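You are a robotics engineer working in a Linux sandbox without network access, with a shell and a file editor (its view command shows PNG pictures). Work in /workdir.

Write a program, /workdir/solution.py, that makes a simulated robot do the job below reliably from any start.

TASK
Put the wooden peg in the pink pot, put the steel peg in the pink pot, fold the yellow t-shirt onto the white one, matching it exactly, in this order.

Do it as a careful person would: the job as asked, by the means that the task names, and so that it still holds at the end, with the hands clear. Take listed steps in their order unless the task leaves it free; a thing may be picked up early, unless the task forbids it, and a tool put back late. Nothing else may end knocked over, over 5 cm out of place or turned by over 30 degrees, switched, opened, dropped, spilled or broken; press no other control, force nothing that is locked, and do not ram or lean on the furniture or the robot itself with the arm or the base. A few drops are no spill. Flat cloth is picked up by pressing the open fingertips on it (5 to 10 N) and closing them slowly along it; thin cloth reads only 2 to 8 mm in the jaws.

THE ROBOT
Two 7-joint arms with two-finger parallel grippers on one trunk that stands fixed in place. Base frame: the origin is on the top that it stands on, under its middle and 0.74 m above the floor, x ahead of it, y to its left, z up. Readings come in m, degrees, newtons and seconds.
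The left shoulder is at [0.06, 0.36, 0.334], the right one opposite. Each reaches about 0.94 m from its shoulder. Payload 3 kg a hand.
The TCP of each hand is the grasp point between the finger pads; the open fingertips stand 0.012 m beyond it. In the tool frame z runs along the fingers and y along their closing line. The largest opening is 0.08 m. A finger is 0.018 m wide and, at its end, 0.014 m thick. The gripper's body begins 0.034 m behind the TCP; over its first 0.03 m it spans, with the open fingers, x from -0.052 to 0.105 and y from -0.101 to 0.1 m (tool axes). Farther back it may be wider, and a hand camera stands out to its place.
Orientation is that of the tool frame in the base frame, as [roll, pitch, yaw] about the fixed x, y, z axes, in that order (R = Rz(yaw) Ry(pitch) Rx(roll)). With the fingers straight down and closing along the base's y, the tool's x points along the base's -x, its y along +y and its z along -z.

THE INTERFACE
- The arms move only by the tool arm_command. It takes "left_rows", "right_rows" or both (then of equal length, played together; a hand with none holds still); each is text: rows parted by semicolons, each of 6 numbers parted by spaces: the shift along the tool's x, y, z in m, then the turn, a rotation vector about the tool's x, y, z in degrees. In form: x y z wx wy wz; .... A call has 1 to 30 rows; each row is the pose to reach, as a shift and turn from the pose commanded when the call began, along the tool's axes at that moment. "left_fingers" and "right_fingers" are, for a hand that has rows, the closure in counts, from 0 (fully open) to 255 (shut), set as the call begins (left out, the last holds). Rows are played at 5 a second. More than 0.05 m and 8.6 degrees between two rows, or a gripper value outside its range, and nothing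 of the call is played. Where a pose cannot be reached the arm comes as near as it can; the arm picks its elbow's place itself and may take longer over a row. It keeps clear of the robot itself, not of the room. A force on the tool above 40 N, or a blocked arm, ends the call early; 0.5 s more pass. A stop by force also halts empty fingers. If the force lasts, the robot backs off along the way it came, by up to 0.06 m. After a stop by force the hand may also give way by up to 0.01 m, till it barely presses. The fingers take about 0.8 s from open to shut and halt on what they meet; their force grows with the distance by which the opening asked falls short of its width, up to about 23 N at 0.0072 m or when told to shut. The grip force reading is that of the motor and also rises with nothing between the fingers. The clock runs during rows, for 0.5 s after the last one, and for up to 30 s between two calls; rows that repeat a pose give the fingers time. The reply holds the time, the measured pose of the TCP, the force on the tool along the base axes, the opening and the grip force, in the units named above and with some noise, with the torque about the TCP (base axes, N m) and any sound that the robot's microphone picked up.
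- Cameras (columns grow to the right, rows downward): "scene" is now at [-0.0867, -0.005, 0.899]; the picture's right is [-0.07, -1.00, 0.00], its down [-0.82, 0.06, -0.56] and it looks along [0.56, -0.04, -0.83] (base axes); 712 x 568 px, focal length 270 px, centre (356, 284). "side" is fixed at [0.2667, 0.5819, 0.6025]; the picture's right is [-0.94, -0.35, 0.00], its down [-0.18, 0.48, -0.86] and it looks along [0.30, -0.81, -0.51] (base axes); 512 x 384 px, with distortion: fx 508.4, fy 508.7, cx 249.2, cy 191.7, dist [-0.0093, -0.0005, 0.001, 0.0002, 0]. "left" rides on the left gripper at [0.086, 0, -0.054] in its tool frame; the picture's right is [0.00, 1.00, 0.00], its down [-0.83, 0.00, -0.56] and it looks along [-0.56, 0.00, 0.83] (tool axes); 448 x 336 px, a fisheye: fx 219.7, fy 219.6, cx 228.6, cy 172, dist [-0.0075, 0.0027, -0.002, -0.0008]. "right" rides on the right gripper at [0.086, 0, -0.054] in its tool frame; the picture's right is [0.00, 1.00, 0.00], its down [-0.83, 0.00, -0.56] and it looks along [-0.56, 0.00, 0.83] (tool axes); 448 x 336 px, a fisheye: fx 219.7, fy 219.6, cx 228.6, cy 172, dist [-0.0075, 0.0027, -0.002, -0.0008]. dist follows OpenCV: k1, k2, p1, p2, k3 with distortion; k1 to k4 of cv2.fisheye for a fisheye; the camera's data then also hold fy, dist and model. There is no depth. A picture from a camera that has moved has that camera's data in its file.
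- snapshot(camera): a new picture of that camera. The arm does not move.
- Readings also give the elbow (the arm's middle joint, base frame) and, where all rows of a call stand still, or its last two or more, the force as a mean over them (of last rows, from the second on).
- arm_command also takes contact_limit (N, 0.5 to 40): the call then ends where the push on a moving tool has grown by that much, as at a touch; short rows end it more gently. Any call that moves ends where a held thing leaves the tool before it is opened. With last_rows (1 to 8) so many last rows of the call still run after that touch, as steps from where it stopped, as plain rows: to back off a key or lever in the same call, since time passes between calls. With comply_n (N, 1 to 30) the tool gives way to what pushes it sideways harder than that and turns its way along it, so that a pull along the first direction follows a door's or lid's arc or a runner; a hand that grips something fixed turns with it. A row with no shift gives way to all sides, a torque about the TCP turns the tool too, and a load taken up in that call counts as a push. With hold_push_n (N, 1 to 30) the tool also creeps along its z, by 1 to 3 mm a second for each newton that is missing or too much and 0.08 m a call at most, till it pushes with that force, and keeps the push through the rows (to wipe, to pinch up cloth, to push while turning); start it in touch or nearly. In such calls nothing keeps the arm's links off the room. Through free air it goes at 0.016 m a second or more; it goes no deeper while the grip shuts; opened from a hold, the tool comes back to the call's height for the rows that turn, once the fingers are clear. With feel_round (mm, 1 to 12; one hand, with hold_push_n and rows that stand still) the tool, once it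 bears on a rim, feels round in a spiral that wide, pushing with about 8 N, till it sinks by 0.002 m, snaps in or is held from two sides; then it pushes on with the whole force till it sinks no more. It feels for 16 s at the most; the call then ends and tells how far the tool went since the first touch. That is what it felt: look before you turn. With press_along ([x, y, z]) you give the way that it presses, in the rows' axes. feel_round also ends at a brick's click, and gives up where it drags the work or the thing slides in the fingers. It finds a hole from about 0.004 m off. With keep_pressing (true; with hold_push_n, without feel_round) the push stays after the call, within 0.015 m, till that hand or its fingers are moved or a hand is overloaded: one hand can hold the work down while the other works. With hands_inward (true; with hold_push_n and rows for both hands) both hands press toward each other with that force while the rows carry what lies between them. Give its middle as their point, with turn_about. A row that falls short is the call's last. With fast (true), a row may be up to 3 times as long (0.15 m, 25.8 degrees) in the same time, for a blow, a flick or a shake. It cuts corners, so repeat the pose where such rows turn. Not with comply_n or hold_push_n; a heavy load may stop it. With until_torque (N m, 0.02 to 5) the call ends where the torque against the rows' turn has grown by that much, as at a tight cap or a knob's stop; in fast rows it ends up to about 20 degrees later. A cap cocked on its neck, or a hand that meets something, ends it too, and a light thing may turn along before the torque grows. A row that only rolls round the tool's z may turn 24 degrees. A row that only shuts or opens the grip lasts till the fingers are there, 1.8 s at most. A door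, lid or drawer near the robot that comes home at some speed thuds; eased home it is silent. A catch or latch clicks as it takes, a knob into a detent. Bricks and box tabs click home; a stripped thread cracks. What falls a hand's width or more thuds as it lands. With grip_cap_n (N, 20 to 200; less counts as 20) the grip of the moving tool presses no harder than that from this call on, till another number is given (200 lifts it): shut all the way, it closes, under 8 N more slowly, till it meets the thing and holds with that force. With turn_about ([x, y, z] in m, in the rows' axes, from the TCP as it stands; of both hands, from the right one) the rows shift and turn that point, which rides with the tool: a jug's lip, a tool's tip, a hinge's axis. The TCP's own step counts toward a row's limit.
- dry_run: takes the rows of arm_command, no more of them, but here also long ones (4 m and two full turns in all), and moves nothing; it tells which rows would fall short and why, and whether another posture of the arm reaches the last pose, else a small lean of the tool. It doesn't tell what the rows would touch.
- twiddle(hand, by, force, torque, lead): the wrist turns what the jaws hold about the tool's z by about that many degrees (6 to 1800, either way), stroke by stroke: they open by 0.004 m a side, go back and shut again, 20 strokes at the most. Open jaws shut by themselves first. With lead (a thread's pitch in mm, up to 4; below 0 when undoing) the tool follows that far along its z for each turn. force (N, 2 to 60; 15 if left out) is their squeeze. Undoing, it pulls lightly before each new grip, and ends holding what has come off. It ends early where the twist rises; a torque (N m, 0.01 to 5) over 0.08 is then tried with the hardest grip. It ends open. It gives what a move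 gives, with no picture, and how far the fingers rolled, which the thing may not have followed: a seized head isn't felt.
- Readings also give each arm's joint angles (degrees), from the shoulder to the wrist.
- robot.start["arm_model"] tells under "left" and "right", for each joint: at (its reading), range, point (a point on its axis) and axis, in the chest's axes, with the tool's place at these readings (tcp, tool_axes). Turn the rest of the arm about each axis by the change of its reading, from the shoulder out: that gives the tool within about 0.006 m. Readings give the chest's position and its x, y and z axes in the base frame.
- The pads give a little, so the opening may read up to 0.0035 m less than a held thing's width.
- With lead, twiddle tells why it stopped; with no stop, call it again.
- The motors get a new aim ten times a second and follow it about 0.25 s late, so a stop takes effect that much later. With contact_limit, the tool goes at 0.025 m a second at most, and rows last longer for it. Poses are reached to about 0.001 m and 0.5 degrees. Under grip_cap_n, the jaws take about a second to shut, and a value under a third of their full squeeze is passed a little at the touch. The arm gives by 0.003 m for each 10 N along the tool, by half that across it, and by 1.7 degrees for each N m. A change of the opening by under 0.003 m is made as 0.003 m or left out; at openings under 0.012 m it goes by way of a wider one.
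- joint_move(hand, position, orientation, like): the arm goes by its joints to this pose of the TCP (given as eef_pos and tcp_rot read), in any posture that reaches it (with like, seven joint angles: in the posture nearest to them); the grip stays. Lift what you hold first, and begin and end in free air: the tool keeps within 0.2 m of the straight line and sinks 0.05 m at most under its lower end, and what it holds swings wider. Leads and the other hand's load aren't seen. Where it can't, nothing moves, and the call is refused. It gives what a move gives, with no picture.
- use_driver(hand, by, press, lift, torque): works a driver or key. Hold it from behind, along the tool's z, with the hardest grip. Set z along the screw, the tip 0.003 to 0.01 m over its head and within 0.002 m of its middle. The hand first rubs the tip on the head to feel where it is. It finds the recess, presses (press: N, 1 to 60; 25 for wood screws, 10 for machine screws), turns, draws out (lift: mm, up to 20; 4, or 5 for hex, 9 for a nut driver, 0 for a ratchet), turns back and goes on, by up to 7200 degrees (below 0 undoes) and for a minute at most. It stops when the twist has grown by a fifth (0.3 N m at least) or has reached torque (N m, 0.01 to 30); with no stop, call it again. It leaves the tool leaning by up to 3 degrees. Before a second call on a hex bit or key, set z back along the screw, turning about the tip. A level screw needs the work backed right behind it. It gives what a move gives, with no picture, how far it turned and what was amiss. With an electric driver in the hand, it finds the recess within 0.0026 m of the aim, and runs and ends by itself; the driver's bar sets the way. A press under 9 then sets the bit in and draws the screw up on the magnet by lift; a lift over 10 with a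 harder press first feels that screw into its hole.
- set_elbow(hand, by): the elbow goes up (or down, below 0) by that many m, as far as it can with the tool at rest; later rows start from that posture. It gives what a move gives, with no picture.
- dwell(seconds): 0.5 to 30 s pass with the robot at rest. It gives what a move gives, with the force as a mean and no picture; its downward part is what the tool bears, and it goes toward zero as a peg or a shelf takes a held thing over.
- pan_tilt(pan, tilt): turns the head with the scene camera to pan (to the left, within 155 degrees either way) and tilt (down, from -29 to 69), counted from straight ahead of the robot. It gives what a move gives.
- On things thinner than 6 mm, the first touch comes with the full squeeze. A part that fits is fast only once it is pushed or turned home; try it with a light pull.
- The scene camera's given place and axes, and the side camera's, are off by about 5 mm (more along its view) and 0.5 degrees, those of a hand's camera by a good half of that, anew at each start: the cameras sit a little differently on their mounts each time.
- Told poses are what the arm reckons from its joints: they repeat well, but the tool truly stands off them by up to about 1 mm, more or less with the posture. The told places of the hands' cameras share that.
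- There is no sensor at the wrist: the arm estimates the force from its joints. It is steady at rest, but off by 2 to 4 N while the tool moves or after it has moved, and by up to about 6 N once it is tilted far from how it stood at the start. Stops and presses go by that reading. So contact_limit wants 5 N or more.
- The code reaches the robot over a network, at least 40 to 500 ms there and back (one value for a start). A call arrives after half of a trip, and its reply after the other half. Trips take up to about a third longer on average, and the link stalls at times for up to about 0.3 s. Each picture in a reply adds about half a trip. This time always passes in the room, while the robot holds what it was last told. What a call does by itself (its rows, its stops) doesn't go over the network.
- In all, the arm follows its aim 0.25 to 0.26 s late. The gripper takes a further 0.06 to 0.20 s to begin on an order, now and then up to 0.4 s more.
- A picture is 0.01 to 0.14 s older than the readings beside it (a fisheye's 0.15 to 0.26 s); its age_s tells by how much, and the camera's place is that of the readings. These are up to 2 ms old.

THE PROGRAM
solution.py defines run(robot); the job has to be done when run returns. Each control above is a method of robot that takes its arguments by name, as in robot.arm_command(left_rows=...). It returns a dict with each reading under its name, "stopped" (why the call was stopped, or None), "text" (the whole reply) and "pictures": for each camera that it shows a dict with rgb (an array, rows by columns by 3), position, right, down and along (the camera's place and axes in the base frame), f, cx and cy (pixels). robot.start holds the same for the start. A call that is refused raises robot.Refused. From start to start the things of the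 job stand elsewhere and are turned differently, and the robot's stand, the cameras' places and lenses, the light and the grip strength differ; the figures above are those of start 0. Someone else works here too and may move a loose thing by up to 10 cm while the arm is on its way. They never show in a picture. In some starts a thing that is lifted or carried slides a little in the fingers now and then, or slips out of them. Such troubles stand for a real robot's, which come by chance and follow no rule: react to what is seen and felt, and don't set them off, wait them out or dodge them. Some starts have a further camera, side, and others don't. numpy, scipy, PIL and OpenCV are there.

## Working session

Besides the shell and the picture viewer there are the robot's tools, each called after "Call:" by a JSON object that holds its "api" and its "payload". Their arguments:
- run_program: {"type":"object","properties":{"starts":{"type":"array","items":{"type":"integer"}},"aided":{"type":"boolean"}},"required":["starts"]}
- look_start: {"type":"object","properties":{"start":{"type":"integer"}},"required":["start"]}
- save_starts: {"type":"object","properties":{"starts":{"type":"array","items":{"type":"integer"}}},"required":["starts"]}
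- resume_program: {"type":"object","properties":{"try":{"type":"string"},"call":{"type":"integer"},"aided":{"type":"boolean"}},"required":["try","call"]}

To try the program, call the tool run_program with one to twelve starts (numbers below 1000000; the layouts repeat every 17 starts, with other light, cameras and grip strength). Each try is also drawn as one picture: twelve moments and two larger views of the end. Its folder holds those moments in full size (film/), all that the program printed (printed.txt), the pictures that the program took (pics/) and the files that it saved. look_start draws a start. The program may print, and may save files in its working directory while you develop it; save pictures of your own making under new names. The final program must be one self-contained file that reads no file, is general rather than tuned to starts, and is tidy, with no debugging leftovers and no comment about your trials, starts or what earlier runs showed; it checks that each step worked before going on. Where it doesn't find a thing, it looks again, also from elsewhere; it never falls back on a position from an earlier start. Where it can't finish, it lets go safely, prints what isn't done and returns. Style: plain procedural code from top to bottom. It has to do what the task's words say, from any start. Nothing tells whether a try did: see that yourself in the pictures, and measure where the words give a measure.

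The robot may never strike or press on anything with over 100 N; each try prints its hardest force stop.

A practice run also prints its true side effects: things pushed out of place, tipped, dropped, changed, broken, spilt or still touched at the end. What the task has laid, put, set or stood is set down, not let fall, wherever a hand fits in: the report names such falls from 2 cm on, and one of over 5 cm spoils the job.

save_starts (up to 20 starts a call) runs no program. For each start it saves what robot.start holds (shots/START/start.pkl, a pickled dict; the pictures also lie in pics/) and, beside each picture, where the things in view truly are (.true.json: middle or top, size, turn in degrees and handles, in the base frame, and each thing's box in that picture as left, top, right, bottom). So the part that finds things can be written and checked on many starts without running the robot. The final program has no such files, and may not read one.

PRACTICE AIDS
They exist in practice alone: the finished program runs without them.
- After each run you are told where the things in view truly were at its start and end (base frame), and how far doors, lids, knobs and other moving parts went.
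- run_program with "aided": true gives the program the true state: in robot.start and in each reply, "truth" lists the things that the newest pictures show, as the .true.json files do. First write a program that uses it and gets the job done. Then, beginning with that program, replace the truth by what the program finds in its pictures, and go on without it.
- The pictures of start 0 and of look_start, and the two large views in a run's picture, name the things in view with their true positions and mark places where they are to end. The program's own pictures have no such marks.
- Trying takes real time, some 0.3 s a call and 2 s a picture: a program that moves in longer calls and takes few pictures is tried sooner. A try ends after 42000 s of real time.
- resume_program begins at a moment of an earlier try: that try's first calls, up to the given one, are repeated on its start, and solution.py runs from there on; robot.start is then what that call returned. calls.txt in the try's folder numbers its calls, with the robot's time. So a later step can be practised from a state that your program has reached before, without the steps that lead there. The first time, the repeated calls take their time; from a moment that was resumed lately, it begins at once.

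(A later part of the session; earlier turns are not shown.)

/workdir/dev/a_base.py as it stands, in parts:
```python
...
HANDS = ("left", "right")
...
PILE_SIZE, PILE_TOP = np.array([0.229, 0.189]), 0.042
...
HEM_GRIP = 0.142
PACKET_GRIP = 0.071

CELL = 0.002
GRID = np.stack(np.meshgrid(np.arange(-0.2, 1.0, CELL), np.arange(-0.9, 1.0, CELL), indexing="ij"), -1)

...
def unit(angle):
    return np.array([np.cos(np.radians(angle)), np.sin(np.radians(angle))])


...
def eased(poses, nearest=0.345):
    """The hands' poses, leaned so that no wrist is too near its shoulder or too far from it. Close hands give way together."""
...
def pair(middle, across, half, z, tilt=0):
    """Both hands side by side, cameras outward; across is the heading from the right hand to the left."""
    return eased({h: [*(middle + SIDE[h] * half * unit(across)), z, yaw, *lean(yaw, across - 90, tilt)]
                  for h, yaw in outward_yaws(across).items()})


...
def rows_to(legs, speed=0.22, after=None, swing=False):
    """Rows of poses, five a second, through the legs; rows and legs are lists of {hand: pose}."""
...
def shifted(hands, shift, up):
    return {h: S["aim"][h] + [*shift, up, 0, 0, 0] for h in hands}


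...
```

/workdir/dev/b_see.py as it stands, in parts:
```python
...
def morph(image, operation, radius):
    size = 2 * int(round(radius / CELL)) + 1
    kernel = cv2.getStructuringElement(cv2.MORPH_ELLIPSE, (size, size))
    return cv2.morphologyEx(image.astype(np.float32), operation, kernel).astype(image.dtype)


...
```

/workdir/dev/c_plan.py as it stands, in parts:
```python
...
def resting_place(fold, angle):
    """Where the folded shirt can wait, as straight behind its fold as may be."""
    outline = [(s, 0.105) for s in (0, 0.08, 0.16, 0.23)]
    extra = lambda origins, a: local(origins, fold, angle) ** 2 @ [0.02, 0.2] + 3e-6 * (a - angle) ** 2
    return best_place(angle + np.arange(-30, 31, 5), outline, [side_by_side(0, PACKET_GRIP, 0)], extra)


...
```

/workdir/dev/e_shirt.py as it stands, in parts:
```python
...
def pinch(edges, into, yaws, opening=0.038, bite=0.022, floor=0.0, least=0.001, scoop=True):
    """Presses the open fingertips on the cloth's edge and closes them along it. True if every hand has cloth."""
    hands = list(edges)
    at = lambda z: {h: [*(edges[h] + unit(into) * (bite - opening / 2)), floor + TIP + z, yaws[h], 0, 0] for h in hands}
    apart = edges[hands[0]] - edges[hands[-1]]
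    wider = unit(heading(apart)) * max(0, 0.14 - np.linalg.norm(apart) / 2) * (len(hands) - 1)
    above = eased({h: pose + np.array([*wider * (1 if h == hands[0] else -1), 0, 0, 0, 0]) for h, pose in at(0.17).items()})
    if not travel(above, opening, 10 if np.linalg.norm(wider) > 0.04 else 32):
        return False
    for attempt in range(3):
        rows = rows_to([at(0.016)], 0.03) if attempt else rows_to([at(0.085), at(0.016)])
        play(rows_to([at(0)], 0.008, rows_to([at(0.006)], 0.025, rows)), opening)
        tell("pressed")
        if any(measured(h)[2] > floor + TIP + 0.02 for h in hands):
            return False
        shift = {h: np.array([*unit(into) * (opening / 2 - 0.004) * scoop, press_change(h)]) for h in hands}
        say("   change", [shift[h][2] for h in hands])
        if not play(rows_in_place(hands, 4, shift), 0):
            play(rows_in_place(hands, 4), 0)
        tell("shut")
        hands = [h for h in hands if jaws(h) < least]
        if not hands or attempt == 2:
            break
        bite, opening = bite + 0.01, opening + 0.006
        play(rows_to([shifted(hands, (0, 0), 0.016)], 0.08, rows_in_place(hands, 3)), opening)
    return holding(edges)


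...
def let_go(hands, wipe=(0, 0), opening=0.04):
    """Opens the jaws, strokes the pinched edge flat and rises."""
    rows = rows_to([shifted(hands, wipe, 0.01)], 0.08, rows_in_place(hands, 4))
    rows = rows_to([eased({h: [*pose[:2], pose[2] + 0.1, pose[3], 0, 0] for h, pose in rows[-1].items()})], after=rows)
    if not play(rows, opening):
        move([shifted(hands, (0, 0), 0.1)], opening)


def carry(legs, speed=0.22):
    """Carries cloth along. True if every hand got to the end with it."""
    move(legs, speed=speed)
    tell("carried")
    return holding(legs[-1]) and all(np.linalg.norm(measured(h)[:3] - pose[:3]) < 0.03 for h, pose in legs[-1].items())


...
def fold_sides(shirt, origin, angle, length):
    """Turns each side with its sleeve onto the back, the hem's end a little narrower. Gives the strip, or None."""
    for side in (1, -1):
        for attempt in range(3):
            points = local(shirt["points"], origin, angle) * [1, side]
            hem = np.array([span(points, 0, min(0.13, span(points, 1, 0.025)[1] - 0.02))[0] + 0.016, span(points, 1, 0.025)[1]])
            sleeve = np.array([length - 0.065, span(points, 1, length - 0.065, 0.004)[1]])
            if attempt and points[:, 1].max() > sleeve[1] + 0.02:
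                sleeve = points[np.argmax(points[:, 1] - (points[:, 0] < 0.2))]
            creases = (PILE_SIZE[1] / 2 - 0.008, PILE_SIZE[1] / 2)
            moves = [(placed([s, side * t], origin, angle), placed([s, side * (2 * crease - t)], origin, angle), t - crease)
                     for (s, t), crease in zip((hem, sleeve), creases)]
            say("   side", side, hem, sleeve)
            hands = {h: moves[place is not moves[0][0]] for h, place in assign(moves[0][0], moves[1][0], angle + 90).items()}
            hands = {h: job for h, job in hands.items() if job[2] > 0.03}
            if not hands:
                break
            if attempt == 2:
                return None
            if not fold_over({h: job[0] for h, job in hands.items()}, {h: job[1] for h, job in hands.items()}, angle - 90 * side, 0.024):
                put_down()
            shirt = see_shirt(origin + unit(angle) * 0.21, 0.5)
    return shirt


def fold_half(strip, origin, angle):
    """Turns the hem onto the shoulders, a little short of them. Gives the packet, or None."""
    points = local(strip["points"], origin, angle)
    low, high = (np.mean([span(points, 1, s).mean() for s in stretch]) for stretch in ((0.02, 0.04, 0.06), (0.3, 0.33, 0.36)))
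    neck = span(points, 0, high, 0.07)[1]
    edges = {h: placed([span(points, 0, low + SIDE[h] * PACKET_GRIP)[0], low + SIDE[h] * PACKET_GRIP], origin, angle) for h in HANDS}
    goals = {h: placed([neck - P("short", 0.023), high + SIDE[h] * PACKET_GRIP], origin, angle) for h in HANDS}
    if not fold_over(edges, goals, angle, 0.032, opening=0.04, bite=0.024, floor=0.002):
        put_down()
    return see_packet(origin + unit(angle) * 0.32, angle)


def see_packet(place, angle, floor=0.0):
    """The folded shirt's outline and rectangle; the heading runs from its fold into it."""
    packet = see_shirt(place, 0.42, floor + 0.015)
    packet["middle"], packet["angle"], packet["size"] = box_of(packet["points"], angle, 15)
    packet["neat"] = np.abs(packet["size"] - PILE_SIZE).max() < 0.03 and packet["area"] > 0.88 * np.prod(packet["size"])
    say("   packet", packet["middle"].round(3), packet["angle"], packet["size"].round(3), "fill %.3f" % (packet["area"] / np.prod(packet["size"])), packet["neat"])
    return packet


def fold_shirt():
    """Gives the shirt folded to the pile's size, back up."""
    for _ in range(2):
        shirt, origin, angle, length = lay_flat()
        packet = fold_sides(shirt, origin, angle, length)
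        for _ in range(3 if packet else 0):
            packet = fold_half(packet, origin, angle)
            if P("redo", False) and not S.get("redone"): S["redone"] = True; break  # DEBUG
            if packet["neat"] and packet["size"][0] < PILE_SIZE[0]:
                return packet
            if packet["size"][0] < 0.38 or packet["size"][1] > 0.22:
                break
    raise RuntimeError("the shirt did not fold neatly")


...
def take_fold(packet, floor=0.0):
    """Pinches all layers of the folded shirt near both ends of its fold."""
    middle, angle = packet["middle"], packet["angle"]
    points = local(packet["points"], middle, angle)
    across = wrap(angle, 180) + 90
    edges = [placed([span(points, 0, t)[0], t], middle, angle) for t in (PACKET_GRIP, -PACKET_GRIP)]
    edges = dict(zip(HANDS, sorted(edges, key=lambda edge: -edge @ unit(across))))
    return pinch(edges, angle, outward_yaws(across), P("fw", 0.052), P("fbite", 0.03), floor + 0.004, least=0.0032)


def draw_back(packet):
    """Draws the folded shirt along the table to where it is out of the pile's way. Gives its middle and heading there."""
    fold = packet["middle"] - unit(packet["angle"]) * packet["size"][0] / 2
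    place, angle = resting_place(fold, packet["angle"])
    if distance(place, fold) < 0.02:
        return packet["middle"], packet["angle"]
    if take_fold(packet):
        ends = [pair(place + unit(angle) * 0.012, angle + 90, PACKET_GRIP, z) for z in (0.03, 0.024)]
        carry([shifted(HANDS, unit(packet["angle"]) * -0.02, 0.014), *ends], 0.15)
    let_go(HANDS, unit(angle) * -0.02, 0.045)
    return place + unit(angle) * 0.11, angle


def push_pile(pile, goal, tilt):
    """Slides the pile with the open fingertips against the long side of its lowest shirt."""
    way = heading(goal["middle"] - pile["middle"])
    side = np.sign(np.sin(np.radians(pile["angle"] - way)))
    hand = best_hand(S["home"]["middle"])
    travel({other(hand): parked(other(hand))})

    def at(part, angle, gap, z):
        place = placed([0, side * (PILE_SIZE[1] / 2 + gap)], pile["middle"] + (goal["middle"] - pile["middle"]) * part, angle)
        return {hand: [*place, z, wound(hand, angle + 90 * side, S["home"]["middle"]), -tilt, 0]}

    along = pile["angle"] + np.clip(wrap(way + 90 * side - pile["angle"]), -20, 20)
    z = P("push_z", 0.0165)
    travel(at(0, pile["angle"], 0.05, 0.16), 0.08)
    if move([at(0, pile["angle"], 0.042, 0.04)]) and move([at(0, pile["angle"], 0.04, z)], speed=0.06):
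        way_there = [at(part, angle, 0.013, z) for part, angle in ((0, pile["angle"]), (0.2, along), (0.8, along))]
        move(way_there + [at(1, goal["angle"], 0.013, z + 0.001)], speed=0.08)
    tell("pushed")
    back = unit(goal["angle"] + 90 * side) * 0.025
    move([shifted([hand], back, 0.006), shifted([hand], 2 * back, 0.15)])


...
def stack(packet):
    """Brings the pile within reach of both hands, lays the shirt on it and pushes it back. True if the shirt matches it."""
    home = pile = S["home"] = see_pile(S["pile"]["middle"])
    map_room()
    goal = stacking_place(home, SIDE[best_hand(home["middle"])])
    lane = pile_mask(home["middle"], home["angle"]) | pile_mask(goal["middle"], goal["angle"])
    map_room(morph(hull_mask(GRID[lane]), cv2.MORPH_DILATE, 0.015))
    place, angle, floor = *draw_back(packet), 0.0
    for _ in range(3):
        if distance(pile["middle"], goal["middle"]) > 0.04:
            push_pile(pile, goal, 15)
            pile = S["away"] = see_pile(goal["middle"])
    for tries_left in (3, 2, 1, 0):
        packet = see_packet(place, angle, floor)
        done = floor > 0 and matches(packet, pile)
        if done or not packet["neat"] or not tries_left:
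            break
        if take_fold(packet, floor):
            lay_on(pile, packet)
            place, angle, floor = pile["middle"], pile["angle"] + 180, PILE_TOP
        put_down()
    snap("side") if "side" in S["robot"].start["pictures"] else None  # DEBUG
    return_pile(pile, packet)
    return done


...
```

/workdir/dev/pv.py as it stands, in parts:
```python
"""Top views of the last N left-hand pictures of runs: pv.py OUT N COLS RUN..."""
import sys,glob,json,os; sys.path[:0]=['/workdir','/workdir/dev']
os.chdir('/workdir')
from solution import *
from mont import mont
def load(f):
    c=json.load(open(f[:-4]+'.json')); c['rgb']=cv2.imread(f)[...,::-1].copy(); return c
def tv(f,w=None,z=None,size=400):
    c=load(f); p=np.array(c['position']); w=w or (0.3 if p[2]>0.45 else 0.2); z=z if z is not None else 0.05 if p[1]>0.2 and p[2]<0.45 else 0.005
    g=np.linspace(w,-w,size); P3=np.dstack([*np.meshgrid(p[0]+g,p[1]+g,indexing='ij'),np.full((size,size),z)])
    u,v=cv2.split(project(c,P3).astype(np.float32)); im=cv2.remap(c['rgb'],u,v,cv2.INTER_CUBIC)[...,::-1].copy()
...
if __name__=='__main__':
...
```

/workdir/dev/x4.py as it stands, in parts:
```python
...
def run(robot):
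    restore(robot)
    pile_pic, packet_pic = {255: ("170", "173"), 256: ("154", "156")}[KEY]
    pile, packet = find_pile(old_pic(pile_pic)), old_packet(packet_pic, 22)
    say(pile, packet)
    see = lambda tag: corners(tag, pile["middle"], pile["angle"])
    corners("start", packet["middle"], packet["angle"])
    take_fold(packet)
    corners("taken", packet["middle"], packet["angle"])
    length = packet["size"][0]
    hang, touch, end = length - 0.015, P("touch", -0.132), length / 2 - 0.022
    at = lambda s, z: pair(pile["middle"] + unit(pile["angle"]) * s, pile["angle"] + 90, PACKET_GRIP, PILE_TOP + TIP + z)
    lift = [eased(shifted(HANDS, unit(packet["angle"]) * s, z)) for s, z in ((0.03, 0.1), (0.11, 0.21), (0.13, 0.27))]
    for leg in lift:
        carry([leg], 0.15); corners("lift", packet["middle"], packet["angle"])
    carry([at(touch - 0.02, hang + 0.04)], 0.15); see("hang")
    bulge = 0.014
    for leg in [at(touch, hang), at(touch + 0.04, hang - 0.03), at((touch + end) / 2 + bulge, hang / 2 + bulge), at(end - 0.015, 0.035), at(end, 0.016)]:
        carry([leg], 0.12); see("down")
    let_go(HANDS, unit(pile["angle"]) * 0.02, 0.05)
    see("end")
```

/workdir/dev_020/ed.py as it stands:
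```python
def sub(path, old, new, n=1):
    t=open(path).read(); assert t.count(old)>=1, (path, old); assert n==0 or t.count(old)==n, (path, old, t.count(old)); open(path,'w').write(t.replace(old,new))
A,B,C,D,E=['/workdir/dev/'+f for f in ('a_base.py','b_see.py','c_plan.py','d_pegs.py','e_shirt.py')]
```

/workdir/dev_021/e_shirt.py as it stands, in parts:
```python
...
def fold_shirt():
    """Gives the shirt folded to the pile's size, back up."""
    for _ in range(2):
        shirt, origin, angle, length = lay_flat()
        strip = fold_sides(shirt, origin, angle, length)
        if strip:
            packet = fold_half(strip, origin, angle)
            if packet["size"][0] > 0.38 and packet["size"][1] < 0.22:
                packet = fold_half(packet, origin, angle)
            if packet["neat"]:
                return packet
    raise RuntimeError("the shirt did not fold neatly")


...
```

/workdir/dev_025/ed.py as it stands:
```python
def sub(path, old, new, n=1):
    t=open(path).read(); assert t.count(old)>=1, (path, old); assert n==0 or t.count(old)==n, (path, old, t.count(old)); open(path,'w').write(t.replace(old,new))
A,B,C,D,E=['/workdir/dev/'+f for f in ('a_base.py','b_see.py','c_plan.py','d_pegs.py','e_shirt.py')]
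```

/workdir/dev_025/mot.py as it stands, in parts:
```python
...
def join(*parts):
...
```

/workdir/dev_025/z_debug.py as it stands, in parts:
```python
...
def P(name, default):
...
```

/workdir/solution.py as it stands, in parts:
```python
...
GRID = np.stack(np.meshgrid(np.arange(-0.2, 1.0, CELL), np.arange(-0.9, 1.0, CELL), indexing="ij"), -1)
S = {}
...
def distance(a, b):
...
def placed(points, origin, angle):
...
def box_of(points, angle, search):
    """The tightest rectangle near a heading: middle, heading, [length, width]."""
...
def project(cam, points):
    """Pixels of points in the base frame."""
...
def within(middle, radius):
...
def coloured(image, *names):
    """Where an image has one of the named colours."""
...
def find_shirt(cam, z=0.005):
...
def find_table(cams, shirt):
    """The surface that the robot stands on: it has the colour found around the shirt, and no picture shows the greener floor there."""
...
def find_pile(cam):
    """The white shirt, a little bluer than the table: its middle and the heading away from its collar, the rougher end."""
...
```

View /workdir/v/m.png

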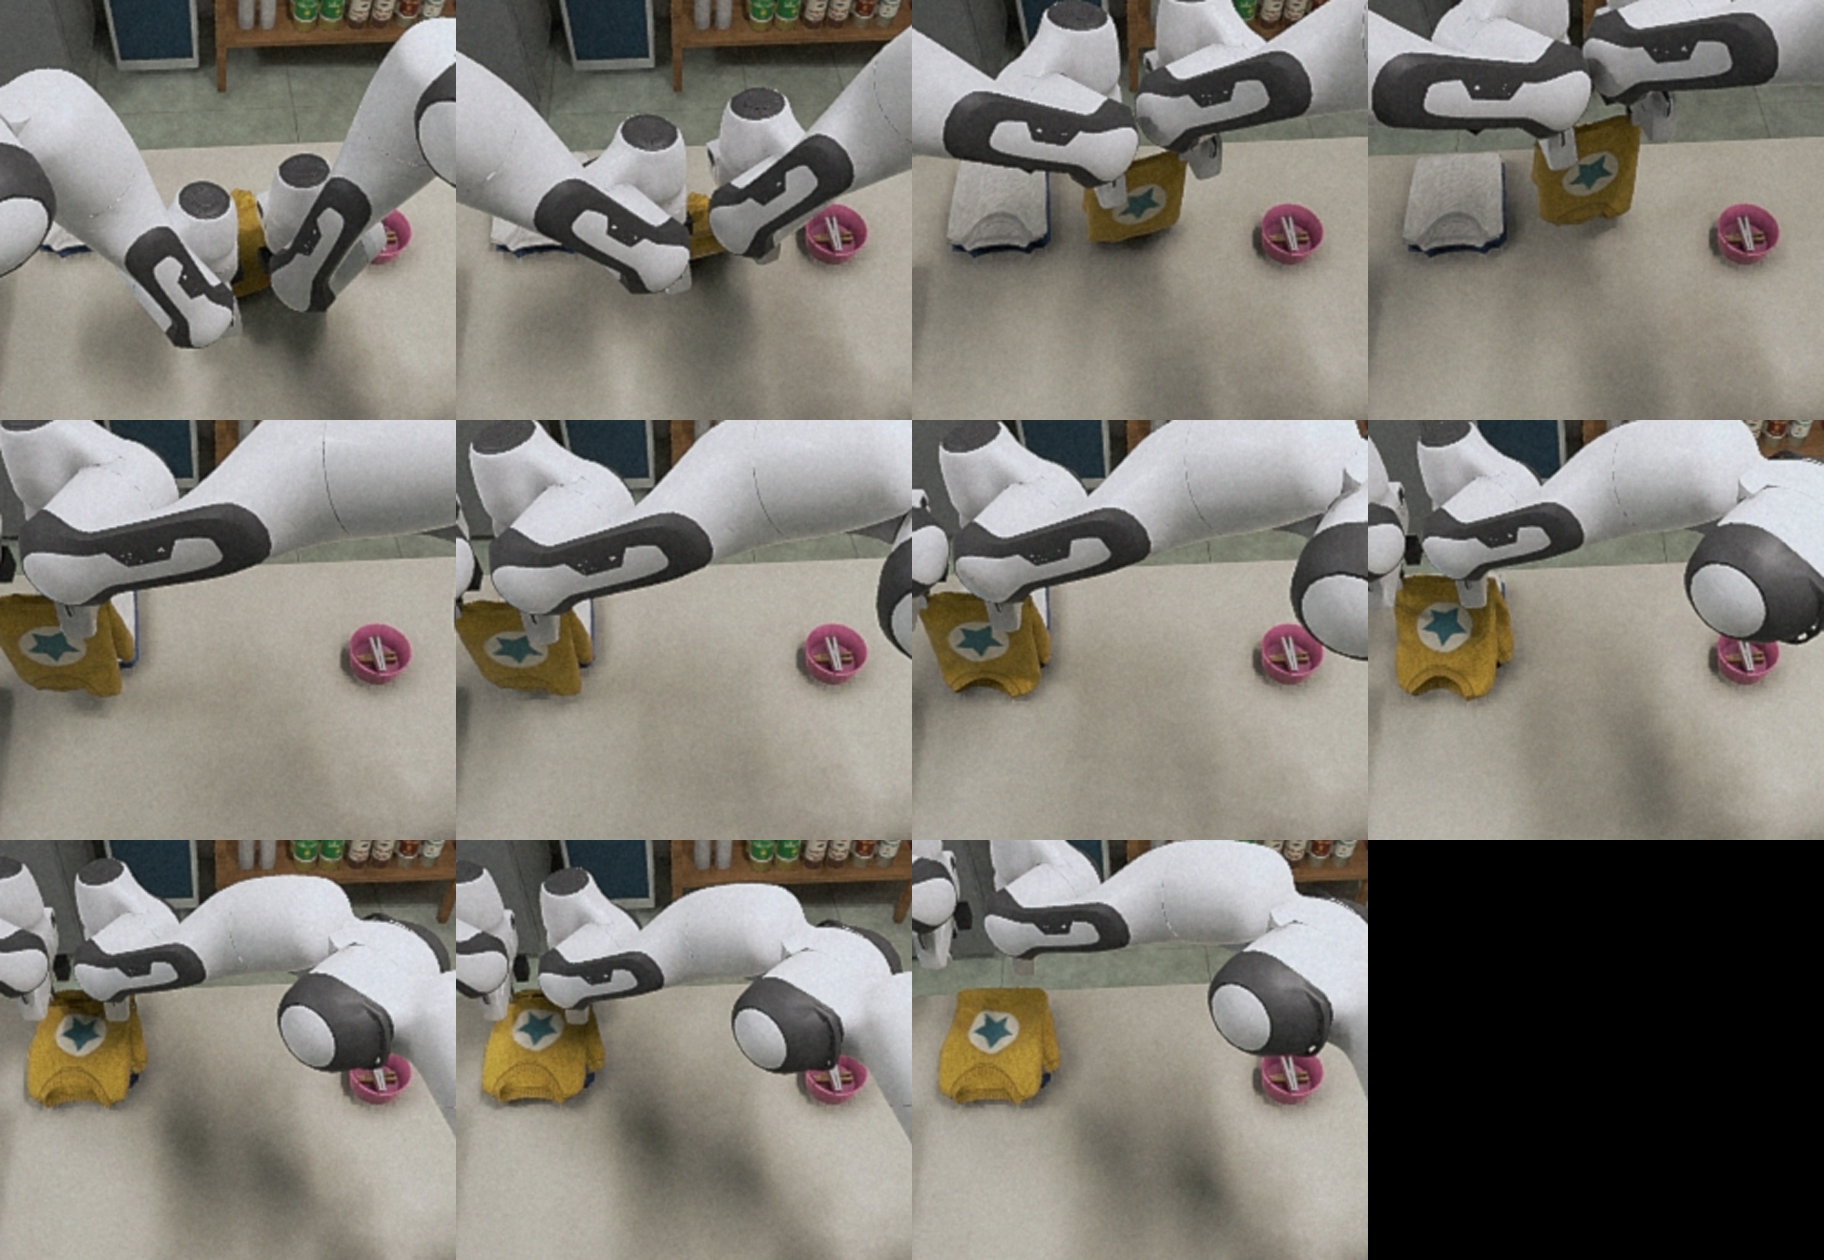

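```bash
cd /workdir; sed -n 50,81p dev/x2.py; grep -h -iE "^(kin|half|splay)| ok " runs/02[23]_start*/log.txt | cut -c1-220 | head -20
```

```text
            out.append("ok" if "fall short" not in text else text[0] + text.split("row ")[1][:2].strip(" ,") + ("m" if "meet" in text else "?"))
        out.append("|")
    say("KIN", name, *out)


def run(robot):
    S.update(robot=robot, reply=robot.start, moving=[], away=None, table=np.ones(GRID.shape[:2], bool))
    S["aim"] = {hand: measured(hand) for hand in HANDS}
    travel({h: parked(h) for h in HANDS})
    for case in P("cases", []):
        kinematics(*case)
    travel({h: parked(h) for h in HANDS})
    cams = survey()
    S["pot"] = next(filter(None, map(find_pot, cams)))
    map_room(pile_mask(S["pile"]["middle"], S["pile"]["angle"]))
    global FLAW_LIMITS
    outcome = None
    for _ in range(11):
        shirt = see_shirt(S["shirt"]["middle"])
        hem = find_hem(shirt)
        origin, angle, length = body_frame(shirt, hem)
        wrong = flaws(shirt, origin, angle, length)
        say("   hem score %.3f length %.3f" % (hem["score"], length), origin.round(3), angle, wrong * 1e4, outcome)
        if S.get("cycle", 0) >= 6:
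            break
        is_open = outcome == "flat" and hem["score"] > 0.9 and shirt["area"] > 0.12 and length > SHIRT_LENGTH - 0.035
        if hem["score"] < 0.85 or shirt["area"] < 0.06:
            outcome = spread(shirt["points"])
        else:
            outcome = hang_out(hem, True if outcome == "aside" else shirt["print"] < 0.0005 if is_open else None)
        if not outcome:
            put_down()
KIN 144 ok ok ok ok | ok ok ok ok | ok ok ok ok |
KIN 215 ok ok ok ok | ok l5m l5m l4m | ok l4m r18? r17? |
KIN 149 ok ok ok ok | ok ok ok ok | l5m l5m ok l4m |
KIN 216 ok ok ok ok | l5m l5m r17m r16m | ok ok l4m l4m |
KIN 153 ok ok l18m l16m | l5m l5m l5m r19? | l5m ok ok r17m |
KIN 218 r17? r17? r16m r17? | ok r17? r17m r17? | ok l4m r18? r17m |
KIN 208 ok ok ok ok | l5m ok ok r19? | ok l4m r19? r19? |
KIN 209 ok ok ok ok | ok ok ok ok | ok ok ok ok |
KIN 154 ok ok r16? r16? | r16? r16? r16? r16? | r17? r16? r16? r16? |
KIN 220 ok ok ok ok | l5m ok l4m r16m | ok r17? r17? r17? |
KIN 210 ok ok ok ok | l5m l5m l5m l5m | ok ok r5? l4m |
KIN 214 ok ok ok ok | r17? r17? r17? r17? | r17? r17? r17? r17? |
KIN 156 ok ok l17m ok | l5m l5m l5m r14m | ok ok r16m r16m |
KIN 211 ok l16m r16m r16m | ok r17m r17m r16m | ok l4m r18? r17m |
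KIN 206 ok ok ok ok | ok ok ok ok | ok ok l5m l5m |
KIN 213 ok l19m r16m r16m | l5m l5m l5m r16m | ok ok l4m r17m |
```

```bash
cd /workdir; cat > dev/t24.py <<'EOF'
"""Full extents of the shirt on the pile, before the pile is pushed back."""
import sys,glob,os; sys.path[:0]=['/workdir','/workdir/dev']
import numpy as np
from pv import *
import solution as M
M.say=lambda *a:None
def measure(r):
    fs=[f for f in sorted(glob.glob(f'{r}/pics/*_left.png')) if not os.path.basename(f).startswith('000')]
    S['near']=within(np.array([0.3,0]),0.9); S['table']=np.ones(GRID.shape[:2],bool)
    cams=[load(f) for f in fs]; r2=load(sorted(glob.glob(f'{r}/pics/*_right.png'))[1])
    sh=find_shirt(cams[0]) or find_shirt(r2); S['table']=find_table([cams[0],r2],sh)
    pile=None; out=[]; before=None
    for f,c in list(zip(fs,cams))[-9:]:
        if not 0.38<c['position'][2]<0.46: continue
        s=find_shirt(c,0.05); here=s is not None and distance(s['middle'],c['position'])<0.08
        if not here:
            pile=find_pile(c) or pile
        elif s['print']<0.0005:
            t=find_shirt(c,0.015); before=box_of(t['points'],25,30)[2]
        elif pile and distance(s['middle'],pile['middle'])<0.05:
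            res=0.0005; a,b=np.meshgrid(np.arange(-0.17,0.17,res),np.arange(-0.15,0.15,res),indexing='ij')
            P3=np.dstack([placed(np.dstack([a,b]),pile['middle'],pile['angle']),np.full(a.shape,0.05)])
            u,v=cv2.split(project(c,P3).astype(np.float32)); im=cv2.remap(c['rgb'].astype(np.float32),u,v,cv2.INTER_LINEAR)
            y=cv2.morphologyEx(coloured(im,'yellow').astype(np.uint8),cv2.MORPH_OPEN,np.ones((3,3)))>0
            n,lab,st,_=cv2.connectedComponentsWithStats(y.astype(np.uint8)); y=lab==1+st[1:,4].argmax()
            t=cv2.morphologyEx(coloured(im,'teal').astype(np.uint8),cv2.MORPH_OPEN,np.ones((7,7)))>0; t&=ndimage.binary_fill_holes(y)
            w=lambda s:np.ptp(b[y&(np.abs(a-s)<0.003)])
            out.append('s %.3f %.3f (%.3f) t %.3f %.3f (%.3f) widths %.3f %.3f %.3f print %.3f %.3f'%(a[y].min(),a[y].max(),np.ptp(a[y]),b[y].min(),b[y].max(),np.ptp(b[y]),w(-0.06),w(0),w(0.08),a[t].mean(),b[t].mean()))
    return r[-12:]+' %s '%(None if before is None else before.round(3))+'\n                           '.join(out)
if __name__=='__main__':
    from multiprocessing import Pool
    cv2.setNumThreads(1)
    for x in Pool(4).map(measure,sys.argv[1:]): print(x)
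EOF
python3 dev/t24.py runs/026_start* runs/021_start* runs/025_start{241,243,247,249,252}
```

```text
multiprocessing.pool.RemoteTraceback: 
"""
Traceback (most recent call last):
  File "/workdir/dev/t24.py", line 11, in measure
    sh=find_shirt(cams[0]) or find_shirt(r2); S['table']=find_table([cams[0],r2],sh)
                                                         ~~~~~~~~~~^^^^^^^^^^^^^^^^^
  File "/workdir/solution.py", line 377, in find_table
    ring = morph(shirt["mask"], cv2.MORPH_DILATE, 0.07) & ~morph(shirt["mask"], cv2.MORPH_DILATE, 0.03)
                 ~~~~~^^^^^^^^
TypeError: 'NoneType' object is not subscriptable
"""

The above exception was the direct cause of the following exception:

Traceback (most recent call last):
  File "/workdir/dev/t24.py", line 33, in <module>
    for x in Pool(4).map(measure,sys.argv[1:]): print(x)
             ~~~~~~~~~~~^^^^^^^^^^^^^^^^^^^^^^
TypeError: 'NoneType' object is not subscriptable
```

```bash
cd /workdir; python3 - <<'EOF'
t=open('dev/t24.py').read()
t=t.replace("    sh=find_shirt(cams[0]) or find_shirt(r2); S['table']=find_table([cams[0],r2],sh)\n","    S['near']=within(np.array([0.35,0.1]),0.62); sh=find_shirt(cams[0]) or find_shirt(r2)\n    if not sh: return r+' ?'\n    S['table']=find_table([cams[0],r2],sh); S['near']=morph(S['table'],cv2.MORPH_DILATE,0.03)\n")
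open('dev/t24.py','w').write(t)
EOF
python3 dev/t24.py runs/026_start* runs/021_start* runs/025_start{241,243,247,249,252}
```

```text
026_start255 [0.22  0.175] s -0.125 0.105 (0.230) t -0.113 0.096 (0.209) widths 0.206 0.194 0.174 print -0.002 0.004
026_start256 [0.211 0.189] s -0.126 0.111 (0.237) t -0.116 0.111 (0.227) widths 0.225 0.208 0.190 print 0.018 0.003
                           s -0.130 0.113 (0.243) t -0.119 0.112 (0.231) widths 0.231 0.213 0.194 print 0.017 0.004
                           s -0.131 0.116 (0.247) t -0.117 0.107 (0.224) widths 0.219 0.205 0.200 print 0.022 0.004
026_start257 [0.218 0.192] s -0.129 0.118 (0.248) t -0.105 0.101 (0.206) widths 0.199 0.202 0.192 print 0.022 -0.007
026_start258 [0.22  0.183] s -0.125 0.107 (0.232) t -0.112 0.095 (0.207) widths 0.197 0.193 0.184 print -0.001 -0.003
026_start259 [0.204 0.184] s -0.107 0.119 (0.226) t -0.097 0.104 (0.201) widths 0.193 0.196 0.183 print 0.031 0.007
026_start260 [0.205 0.18 ] s -0.128 0.105 (0.233) t -0.097 0.094 (0.191) widths 0.185 0.184 0.181 print 0.017 -0.003
026_start261 [0.214 0.188] s -0.122 0.114 (0.236) t -0.103 0.098 (0.202) widths 0.194 0.199 0.194 print 0.019 0.002
026_start267 [0.214 0.171] s -0.121 0.114 (0.235) t -0.090 0.095 (0.185) widths 0.183 0.184 0.170 print 0.019 -0.006
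026_start268 [0.211 0.183] s -0.129 0.108 (0.237) t -0.101 0.104 (0.205) widths 0.204 0.197 0.189 print 0.020 0.002
026_start269 [0.21  0.185] s -0.119 0.110 (0.229) t -0.103 0.104 (0.207) widths 0.196 0.192 0.184 print 0.012 -0.001
026_start270 [0.202 0.194] 
026_start271 [0.223 0.183] s -0.131 0.120 (0.251) t -0.097 0.099 (0.197) widths 0.192 0.194 0.187 print 0.019 -0.006
021_start206 [0.207 0.187] s -0.122 0.110 (0.232) t -0.105 0.095 (0.200) widths 0.188 0.191 0.188 print 0.022 -0.006
021_start208 [0.206 0.183] s -0.115 0.111 (0.227) t -0.099 0.104 (0.203) widths 0.196 0.193 0.186 print 0.019 -0.008
021_start209 [0.211 0.195] s -0.121 0.109 (0.230) t -0.105 0.102 (0.207) widths 0.198 0.202 0.197 print 0.015 0.000
021_start210 [0.21 0.18] s -0.120 0.106 (0.227) t -0.100 0.095 (0.195) widths 0.190 0.190 0.184 print 0.010 0.001
021_start211 [0.218 0.182] s -0.122 0.115 (0.237) t -0.095 0.104 (0.199) widths 0.195 0.194 0.189 print 0.011 0.008
021_start213 [0.254 0.184] s -0.141 0.148 (0.289) t -0.117 0.100 (0.218) widths 0.186 0.185 0.217 print -0.001 -0.003
021_start214 [0.207 0.188] s -0.115 0.117 (0.233) t -0.101 0.104 (0.205) widths 0.200 0.198 0.186 print 0.024 0.011
021_start215 [0.228 0.185] s -0.120 0.121 (0.241) t -0.110 0.105 (0.216) widths 0.184 0.213 0.188 print 0.003 0.006
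021_start216 [0.215 0.185] s -0.120 0.125 (0.245) t -0.105 0.099 (0.205) widths 0.191 0.201 0.184 print 0.026 -0.001
021_start218 [0.215 0.197] s -0.126 0.118 (0.244) t -0.099 0.120 (0.219) widths 0.195 0.209 0.194 print 0.017 0.008
                           s -0.129 0.120 (0.249) t -0.106 0.116 (0.222) widths 0.213 0.215 0.193 print 0.016 0.007
021_start219 [0.206 0.175] s -0.119 0.104 (0.224) t -0.103 0.097 (0.200) widths 0.199 0.188 0.179 print 0.010 -0.009
021_start220 [0.21  0.192] s -0.126 0.116 (0.242) t -0.109 0.099 (0.208) widths 0.192 0.200 0.197 print 0.018 -0.004
025_start241 [0.214 0.179] s -0.122 0.109 (0.231) t -0.092 0.104 (0.196) widths 0.179 0.189 0.178 print 0.005 -0.002
025_start243 [0.21 0.18] s -0.121 0.109 (0.231) t -0.103 0.094 (0.197) widths 0.184 0.192 0.182 print 0.017 -0.008
025_start247 [0.22  0.191] s -0.133 0.114 (0.247) t -0.101 0.103 (0.204) widths 0.199 0.201 0.197 print 0.018 -0.008
025_start249 [0.215 0.181] s -0.124 0.107 (0.231) t -0.107 0.094 (0.202) widths 0.195 0.193 0.180 print 0.003 -0.008
025_start252 [0.206 0.188] s -0.109 0.120 (0.229) t -0.102 0.106 (0.208) widths 0.204 0.202 0.191 print 0.031 0.009
```

```bash
cd /workdir; for k in 241 243 247 249 252; do grep -o "top_z:[0-9.]*" runs/025_start$k/log.txt | tr '\n' ' '; echo; done; grep -E "^\[" runs/025_start247/log.txt | cut -c1-40 | awk 'NR%4==1' | tr '\n' ';'; ls runs/025_start24{1,3,7,9}/shot*side.pkl runs/025_start252/shot*side.pkl runs/021_start*/shot*side.pkl 2>/dev/null | tr '\n' ' '; cat dev/side.py
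```

```text
top_z:0.111 top_z:0.039 top_z:0.037 top_z:0.037 top_z:0.036 top_z:0.037 top_z:0.039 top_z:0.079 top_z:0.079 
top_z:0.111 top_z:0.045 top_z:0.031 top_z:0.031 top_z:0.039 top_z:0.039 top_z:0.047 top_z:0.044 top_z:0.081 top_z:0.081 
top_z:0.111 top_z:0.040 top_z:0.034 top_z:0.035 top_z:0.035 top_z:0.032 top_z:0.041 top_z:0.044 top_z:0.078 top_z:0.078 
top_z:0.111 top_z:0.041 top_z:0.036 top_z:0.034 top_z:0.042 top_z:0.037 top_z:0.035 top_z:0.075 top_z:0.075 
top_z:0.111 top_z:0.040 top_z:0.031 top_z:0.031 top_z:0.031 top_z:0.044 top_z:0.042 top_z:0.075 top_z:0.075 
[peg shut] t=21.4 real=78 | l 0.478 0.32;[see] t=63.8 real=219 | l 0.528 0.139 0.;[taut] t=84.7 real=739 | l 0.379 0.407 0;[see] t=99.0 real=1114 | l 0.520 0.130 0;[shaken] t=117.5 real=1495 | l 0.445 0.1;[pressed] t=146.0 real=1927 | l 0.300 -0;[carried] t=157.1 real=2179 | l 0.577 0.;[shut] t=176.9 real=2423 | l 0.489 0.268;[shut] t=194.8 real=2686 | l 0.653 -0.02;[shut] t=216.3 real=3063 | l 0.228 0.007;[shut] t=250.5 real=3515 | l 0.417 0.115;[pressed] t=289.6 real=3904 | l 0.317 0.;[see] t=315.2 real=4493 | l 0.552 0.191 ;runs/021_start206/shot024_side.pkl runs/021_start208/shot023_side.pkl runs/021_start209/shot034_side.pkl runs/021_start210/shot023_side.pkl runs/021_start211/shot024_side.pkl runs/021_start213/shot025_side.pkl runs/021_start214/shot023_side.pkl runs/021_start215/shot023_side.pkl runs/021_start216/shot024_side.pkl runs/021_start218/shot024_side.pkl runs/021_start219/shot023_side.pkl runs/021_start220/shot024_side.pkl runs/025_start241/shot027_side.pkl runs/025_start243/shot024_side.pkl runs/025_start247/shot024_side.pkl runs/025_start249/shot027_side.pkl runs/025_start252/shot023_side.pkl """Side camera crops of the stack: side.py OUT COLS RUN..."""
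import sys,glob,pickle,os,re; sys.path[:0]=['/workdir','/workdir/dev']
os.chdir('/workdir')
import cv2,numpy as np
from solution import project
from mont import mont
ims=[]
for r in sys.argv[3:]:
    fs=sorted(glob.glob(f'runs/{r}/shot*side.pkl'))
    if not fs: continue
    c=pickle.load(open(fs[-1],'rb'))['cam']
    x,y=map(float,re.findall(r'packet \[(\S+) (\S+)\].*\n   misfit',open(f'runs/{r}/log.txt').read())[-1])
    u,v=project(c,[x,y,0.045]); im=cv2.getRectSubPix(c['rgb'],(240,240),(float(u),float(v)))[...,::-1]
    im=cv2.resize(im,(600,600),interpolation=cv2.INTER_CUBIC); cv2.putText(im,r.split('start')[1],(4,20),0,0.7,(0,0,255),2); ims.append(im)
mont(ims,sys.argv[1],int(sys.argv[2]),500)
```

```bash
cd /workdir; python3 dev/side.py v/m.png 4 025_start{241,243,247,249,252} 021_start{206,209,214}
```

```text
(no output)
```

View /workdir/v/m.png

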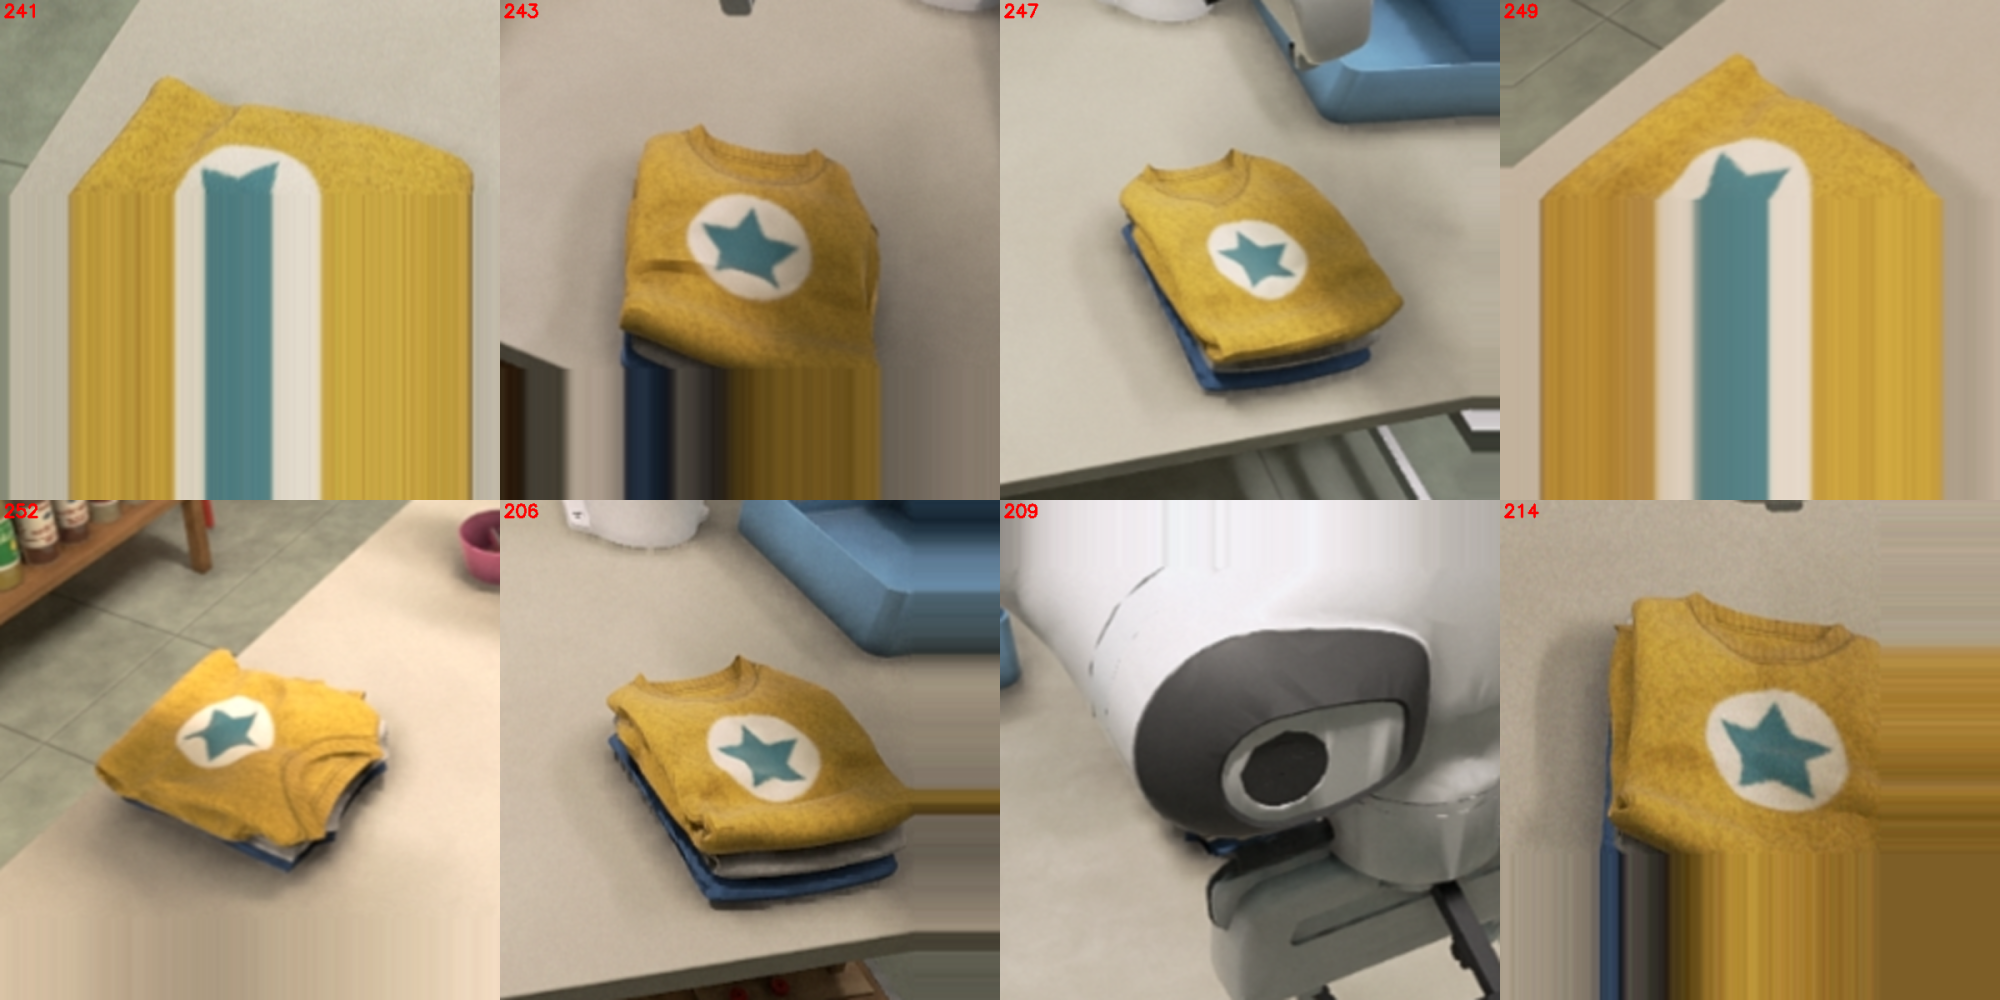

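```bash
cd /workdir; cp -r dev dev_026; python3 - <<'EOF'
exec(open('/workdir/dev/ed.py').read())
sub(A,'''PACKET_GRIP = 0.071
''','''PACKET_GRIP = 0.071
CREASES = (0.079, 0.089)
BULGE = np.array([0.02, 0.015])
''')
sub(E,'''            creases = (PILE_SIZE[1] / 2 - 0.008, PILE_SIZE[1] / 2)
''','')
sub(E,'zip((hem, sleeve), creases)','zip((hem, sleeve), CREASES)')
sub(E,'P("short", 0.023)','P("short", 0.012)')
sub(E,'length / 2 - 0.022','length / 2 - 0.019')
sub(E,'''np.abs(packet["size"] - PILE_SIZE).max() < 0.03 and''','''np.abs(packet["size"] + BULGE - PILE_SIZE).max() < 0.025 and''')
sub(E,'''if packet["neat"] and packet["size"][0] < PILE_SIZE[0]:''','''if packet["neat"]:''')
sub(E,'''if done or not packet["neat"] or not tries_left:''','''if done or floor > 0 and not packet["neat"] or not tries_left:''')
sub(E,'rows_to([at(0.085), at(0.016)])','rows_to([eased(at(0.085), 0.32), at(0.016)])')
sub(E,'''for h in hands):
            return False
        shift =''','''for h in hands):
            if S["reply"]["stopped"]:
                return False
            continue
        shift =''')
sub(E,'least=0.0032','least=0.004')
t=open(E).read()
a=t.index('def draw_back('); b=t.index('def push_pile(')
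open(E,'w').write(t[:a]+'''def draw_back(packet):
    """Draws the folded shirt along the table to where it is out of the pile's way. Gives its middle and heading there."""
    for _ in range(3):
        fold = packet["middle"] - unit(packet["angle"]) * packet["size"][0] / 2
        place, angle = resting_place(fold, packet["angle"])
        if distance(place, fold) < 0.02:
            return packet["middle"], packet["angle"]
        ends = [pair(place + unit(angle) * 0.012, angle + 90, PACKET_GRIP, z) for z in (0.03, 0.024)]
        drawn = take_fold(packet) and carry([shifted(HANDS, unit(packet["angle"]) * -0.02, 0.014), *ends], 0.15)
        let_go(HANDS, unit(angle) * -0.02, 0.045)
        if drawn:
            return place + unit(angle) * 0.11, angle
        packet = see_packet(packet["middle"], packet["angle"])
    raise RuntimeError("the folded shirt could not be drawn out of the pile's way")


'''+t[b:])
EOF
python3 dev/build.py '{}'; python3 dev/t11.py 009_start2 010_start104 2 | tail -22 | cut -c1-150
```

```text
   stack [0.009 [0.539 0.244] -0.500]
   place [0.230 -0.020] 33 cost 0.0025
   change [-0.0020 -0.0020]
   fit {middle:[0.536 0.266] angle:4 score:0.115} 1.997 1.000 0.047
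   pile {middle:[0.536 0.266] angle:4 score:0.115} None None
see: area 0.0404 print 0.0000 None
   packet [0.387 0.016] 18 [0.218 0.197] fill 0.939 True
   change [-0.0020 -0.0020]
see: area 0.0426 print 0.0020 None
   packet [0.539 0.262] 186 [0.223 0.193] fill 0.994 True
   misfit [0.0020 -0.0020 -0.0030 0.011]
see: area 0.0418 print 0.0016 None
   packet [0.545 0.491] 182 [0.222 0.191] fill 0.986 True
   back {middle:[0.542 0.495] angle:0.500} {middle:[0.542 0.594] angle:4 score:0.137} None None
see: area 0.0418 print 0.0016 None
   packet [0.545 0.491] 182 [0.222 0.191] fill 0.986 True
   back {middle:[0.542 0.495] angle:0.500} {middle:[0.542 0.594] angle:4 score:0.137} None None
see: area 0.0418 print 0.0016 None
   packet [0.545 0.491] 182 [0.222 0.191] fill 0.986 True
   back {middle:[0.542 0.495] angle:0.500} {middle:[0.542 0.594] angle:4 score:0.137} None None
Not done: push the pile back to its place
251.59999999999997 3 [(22.8, 'left', [0.33, 0.4, 0.45], -104, np.float64(0.3)), (22.8, 'left', [0.33, 0.4, 0.45], -104, np.float64(0.3)), (22.8, 'left
```

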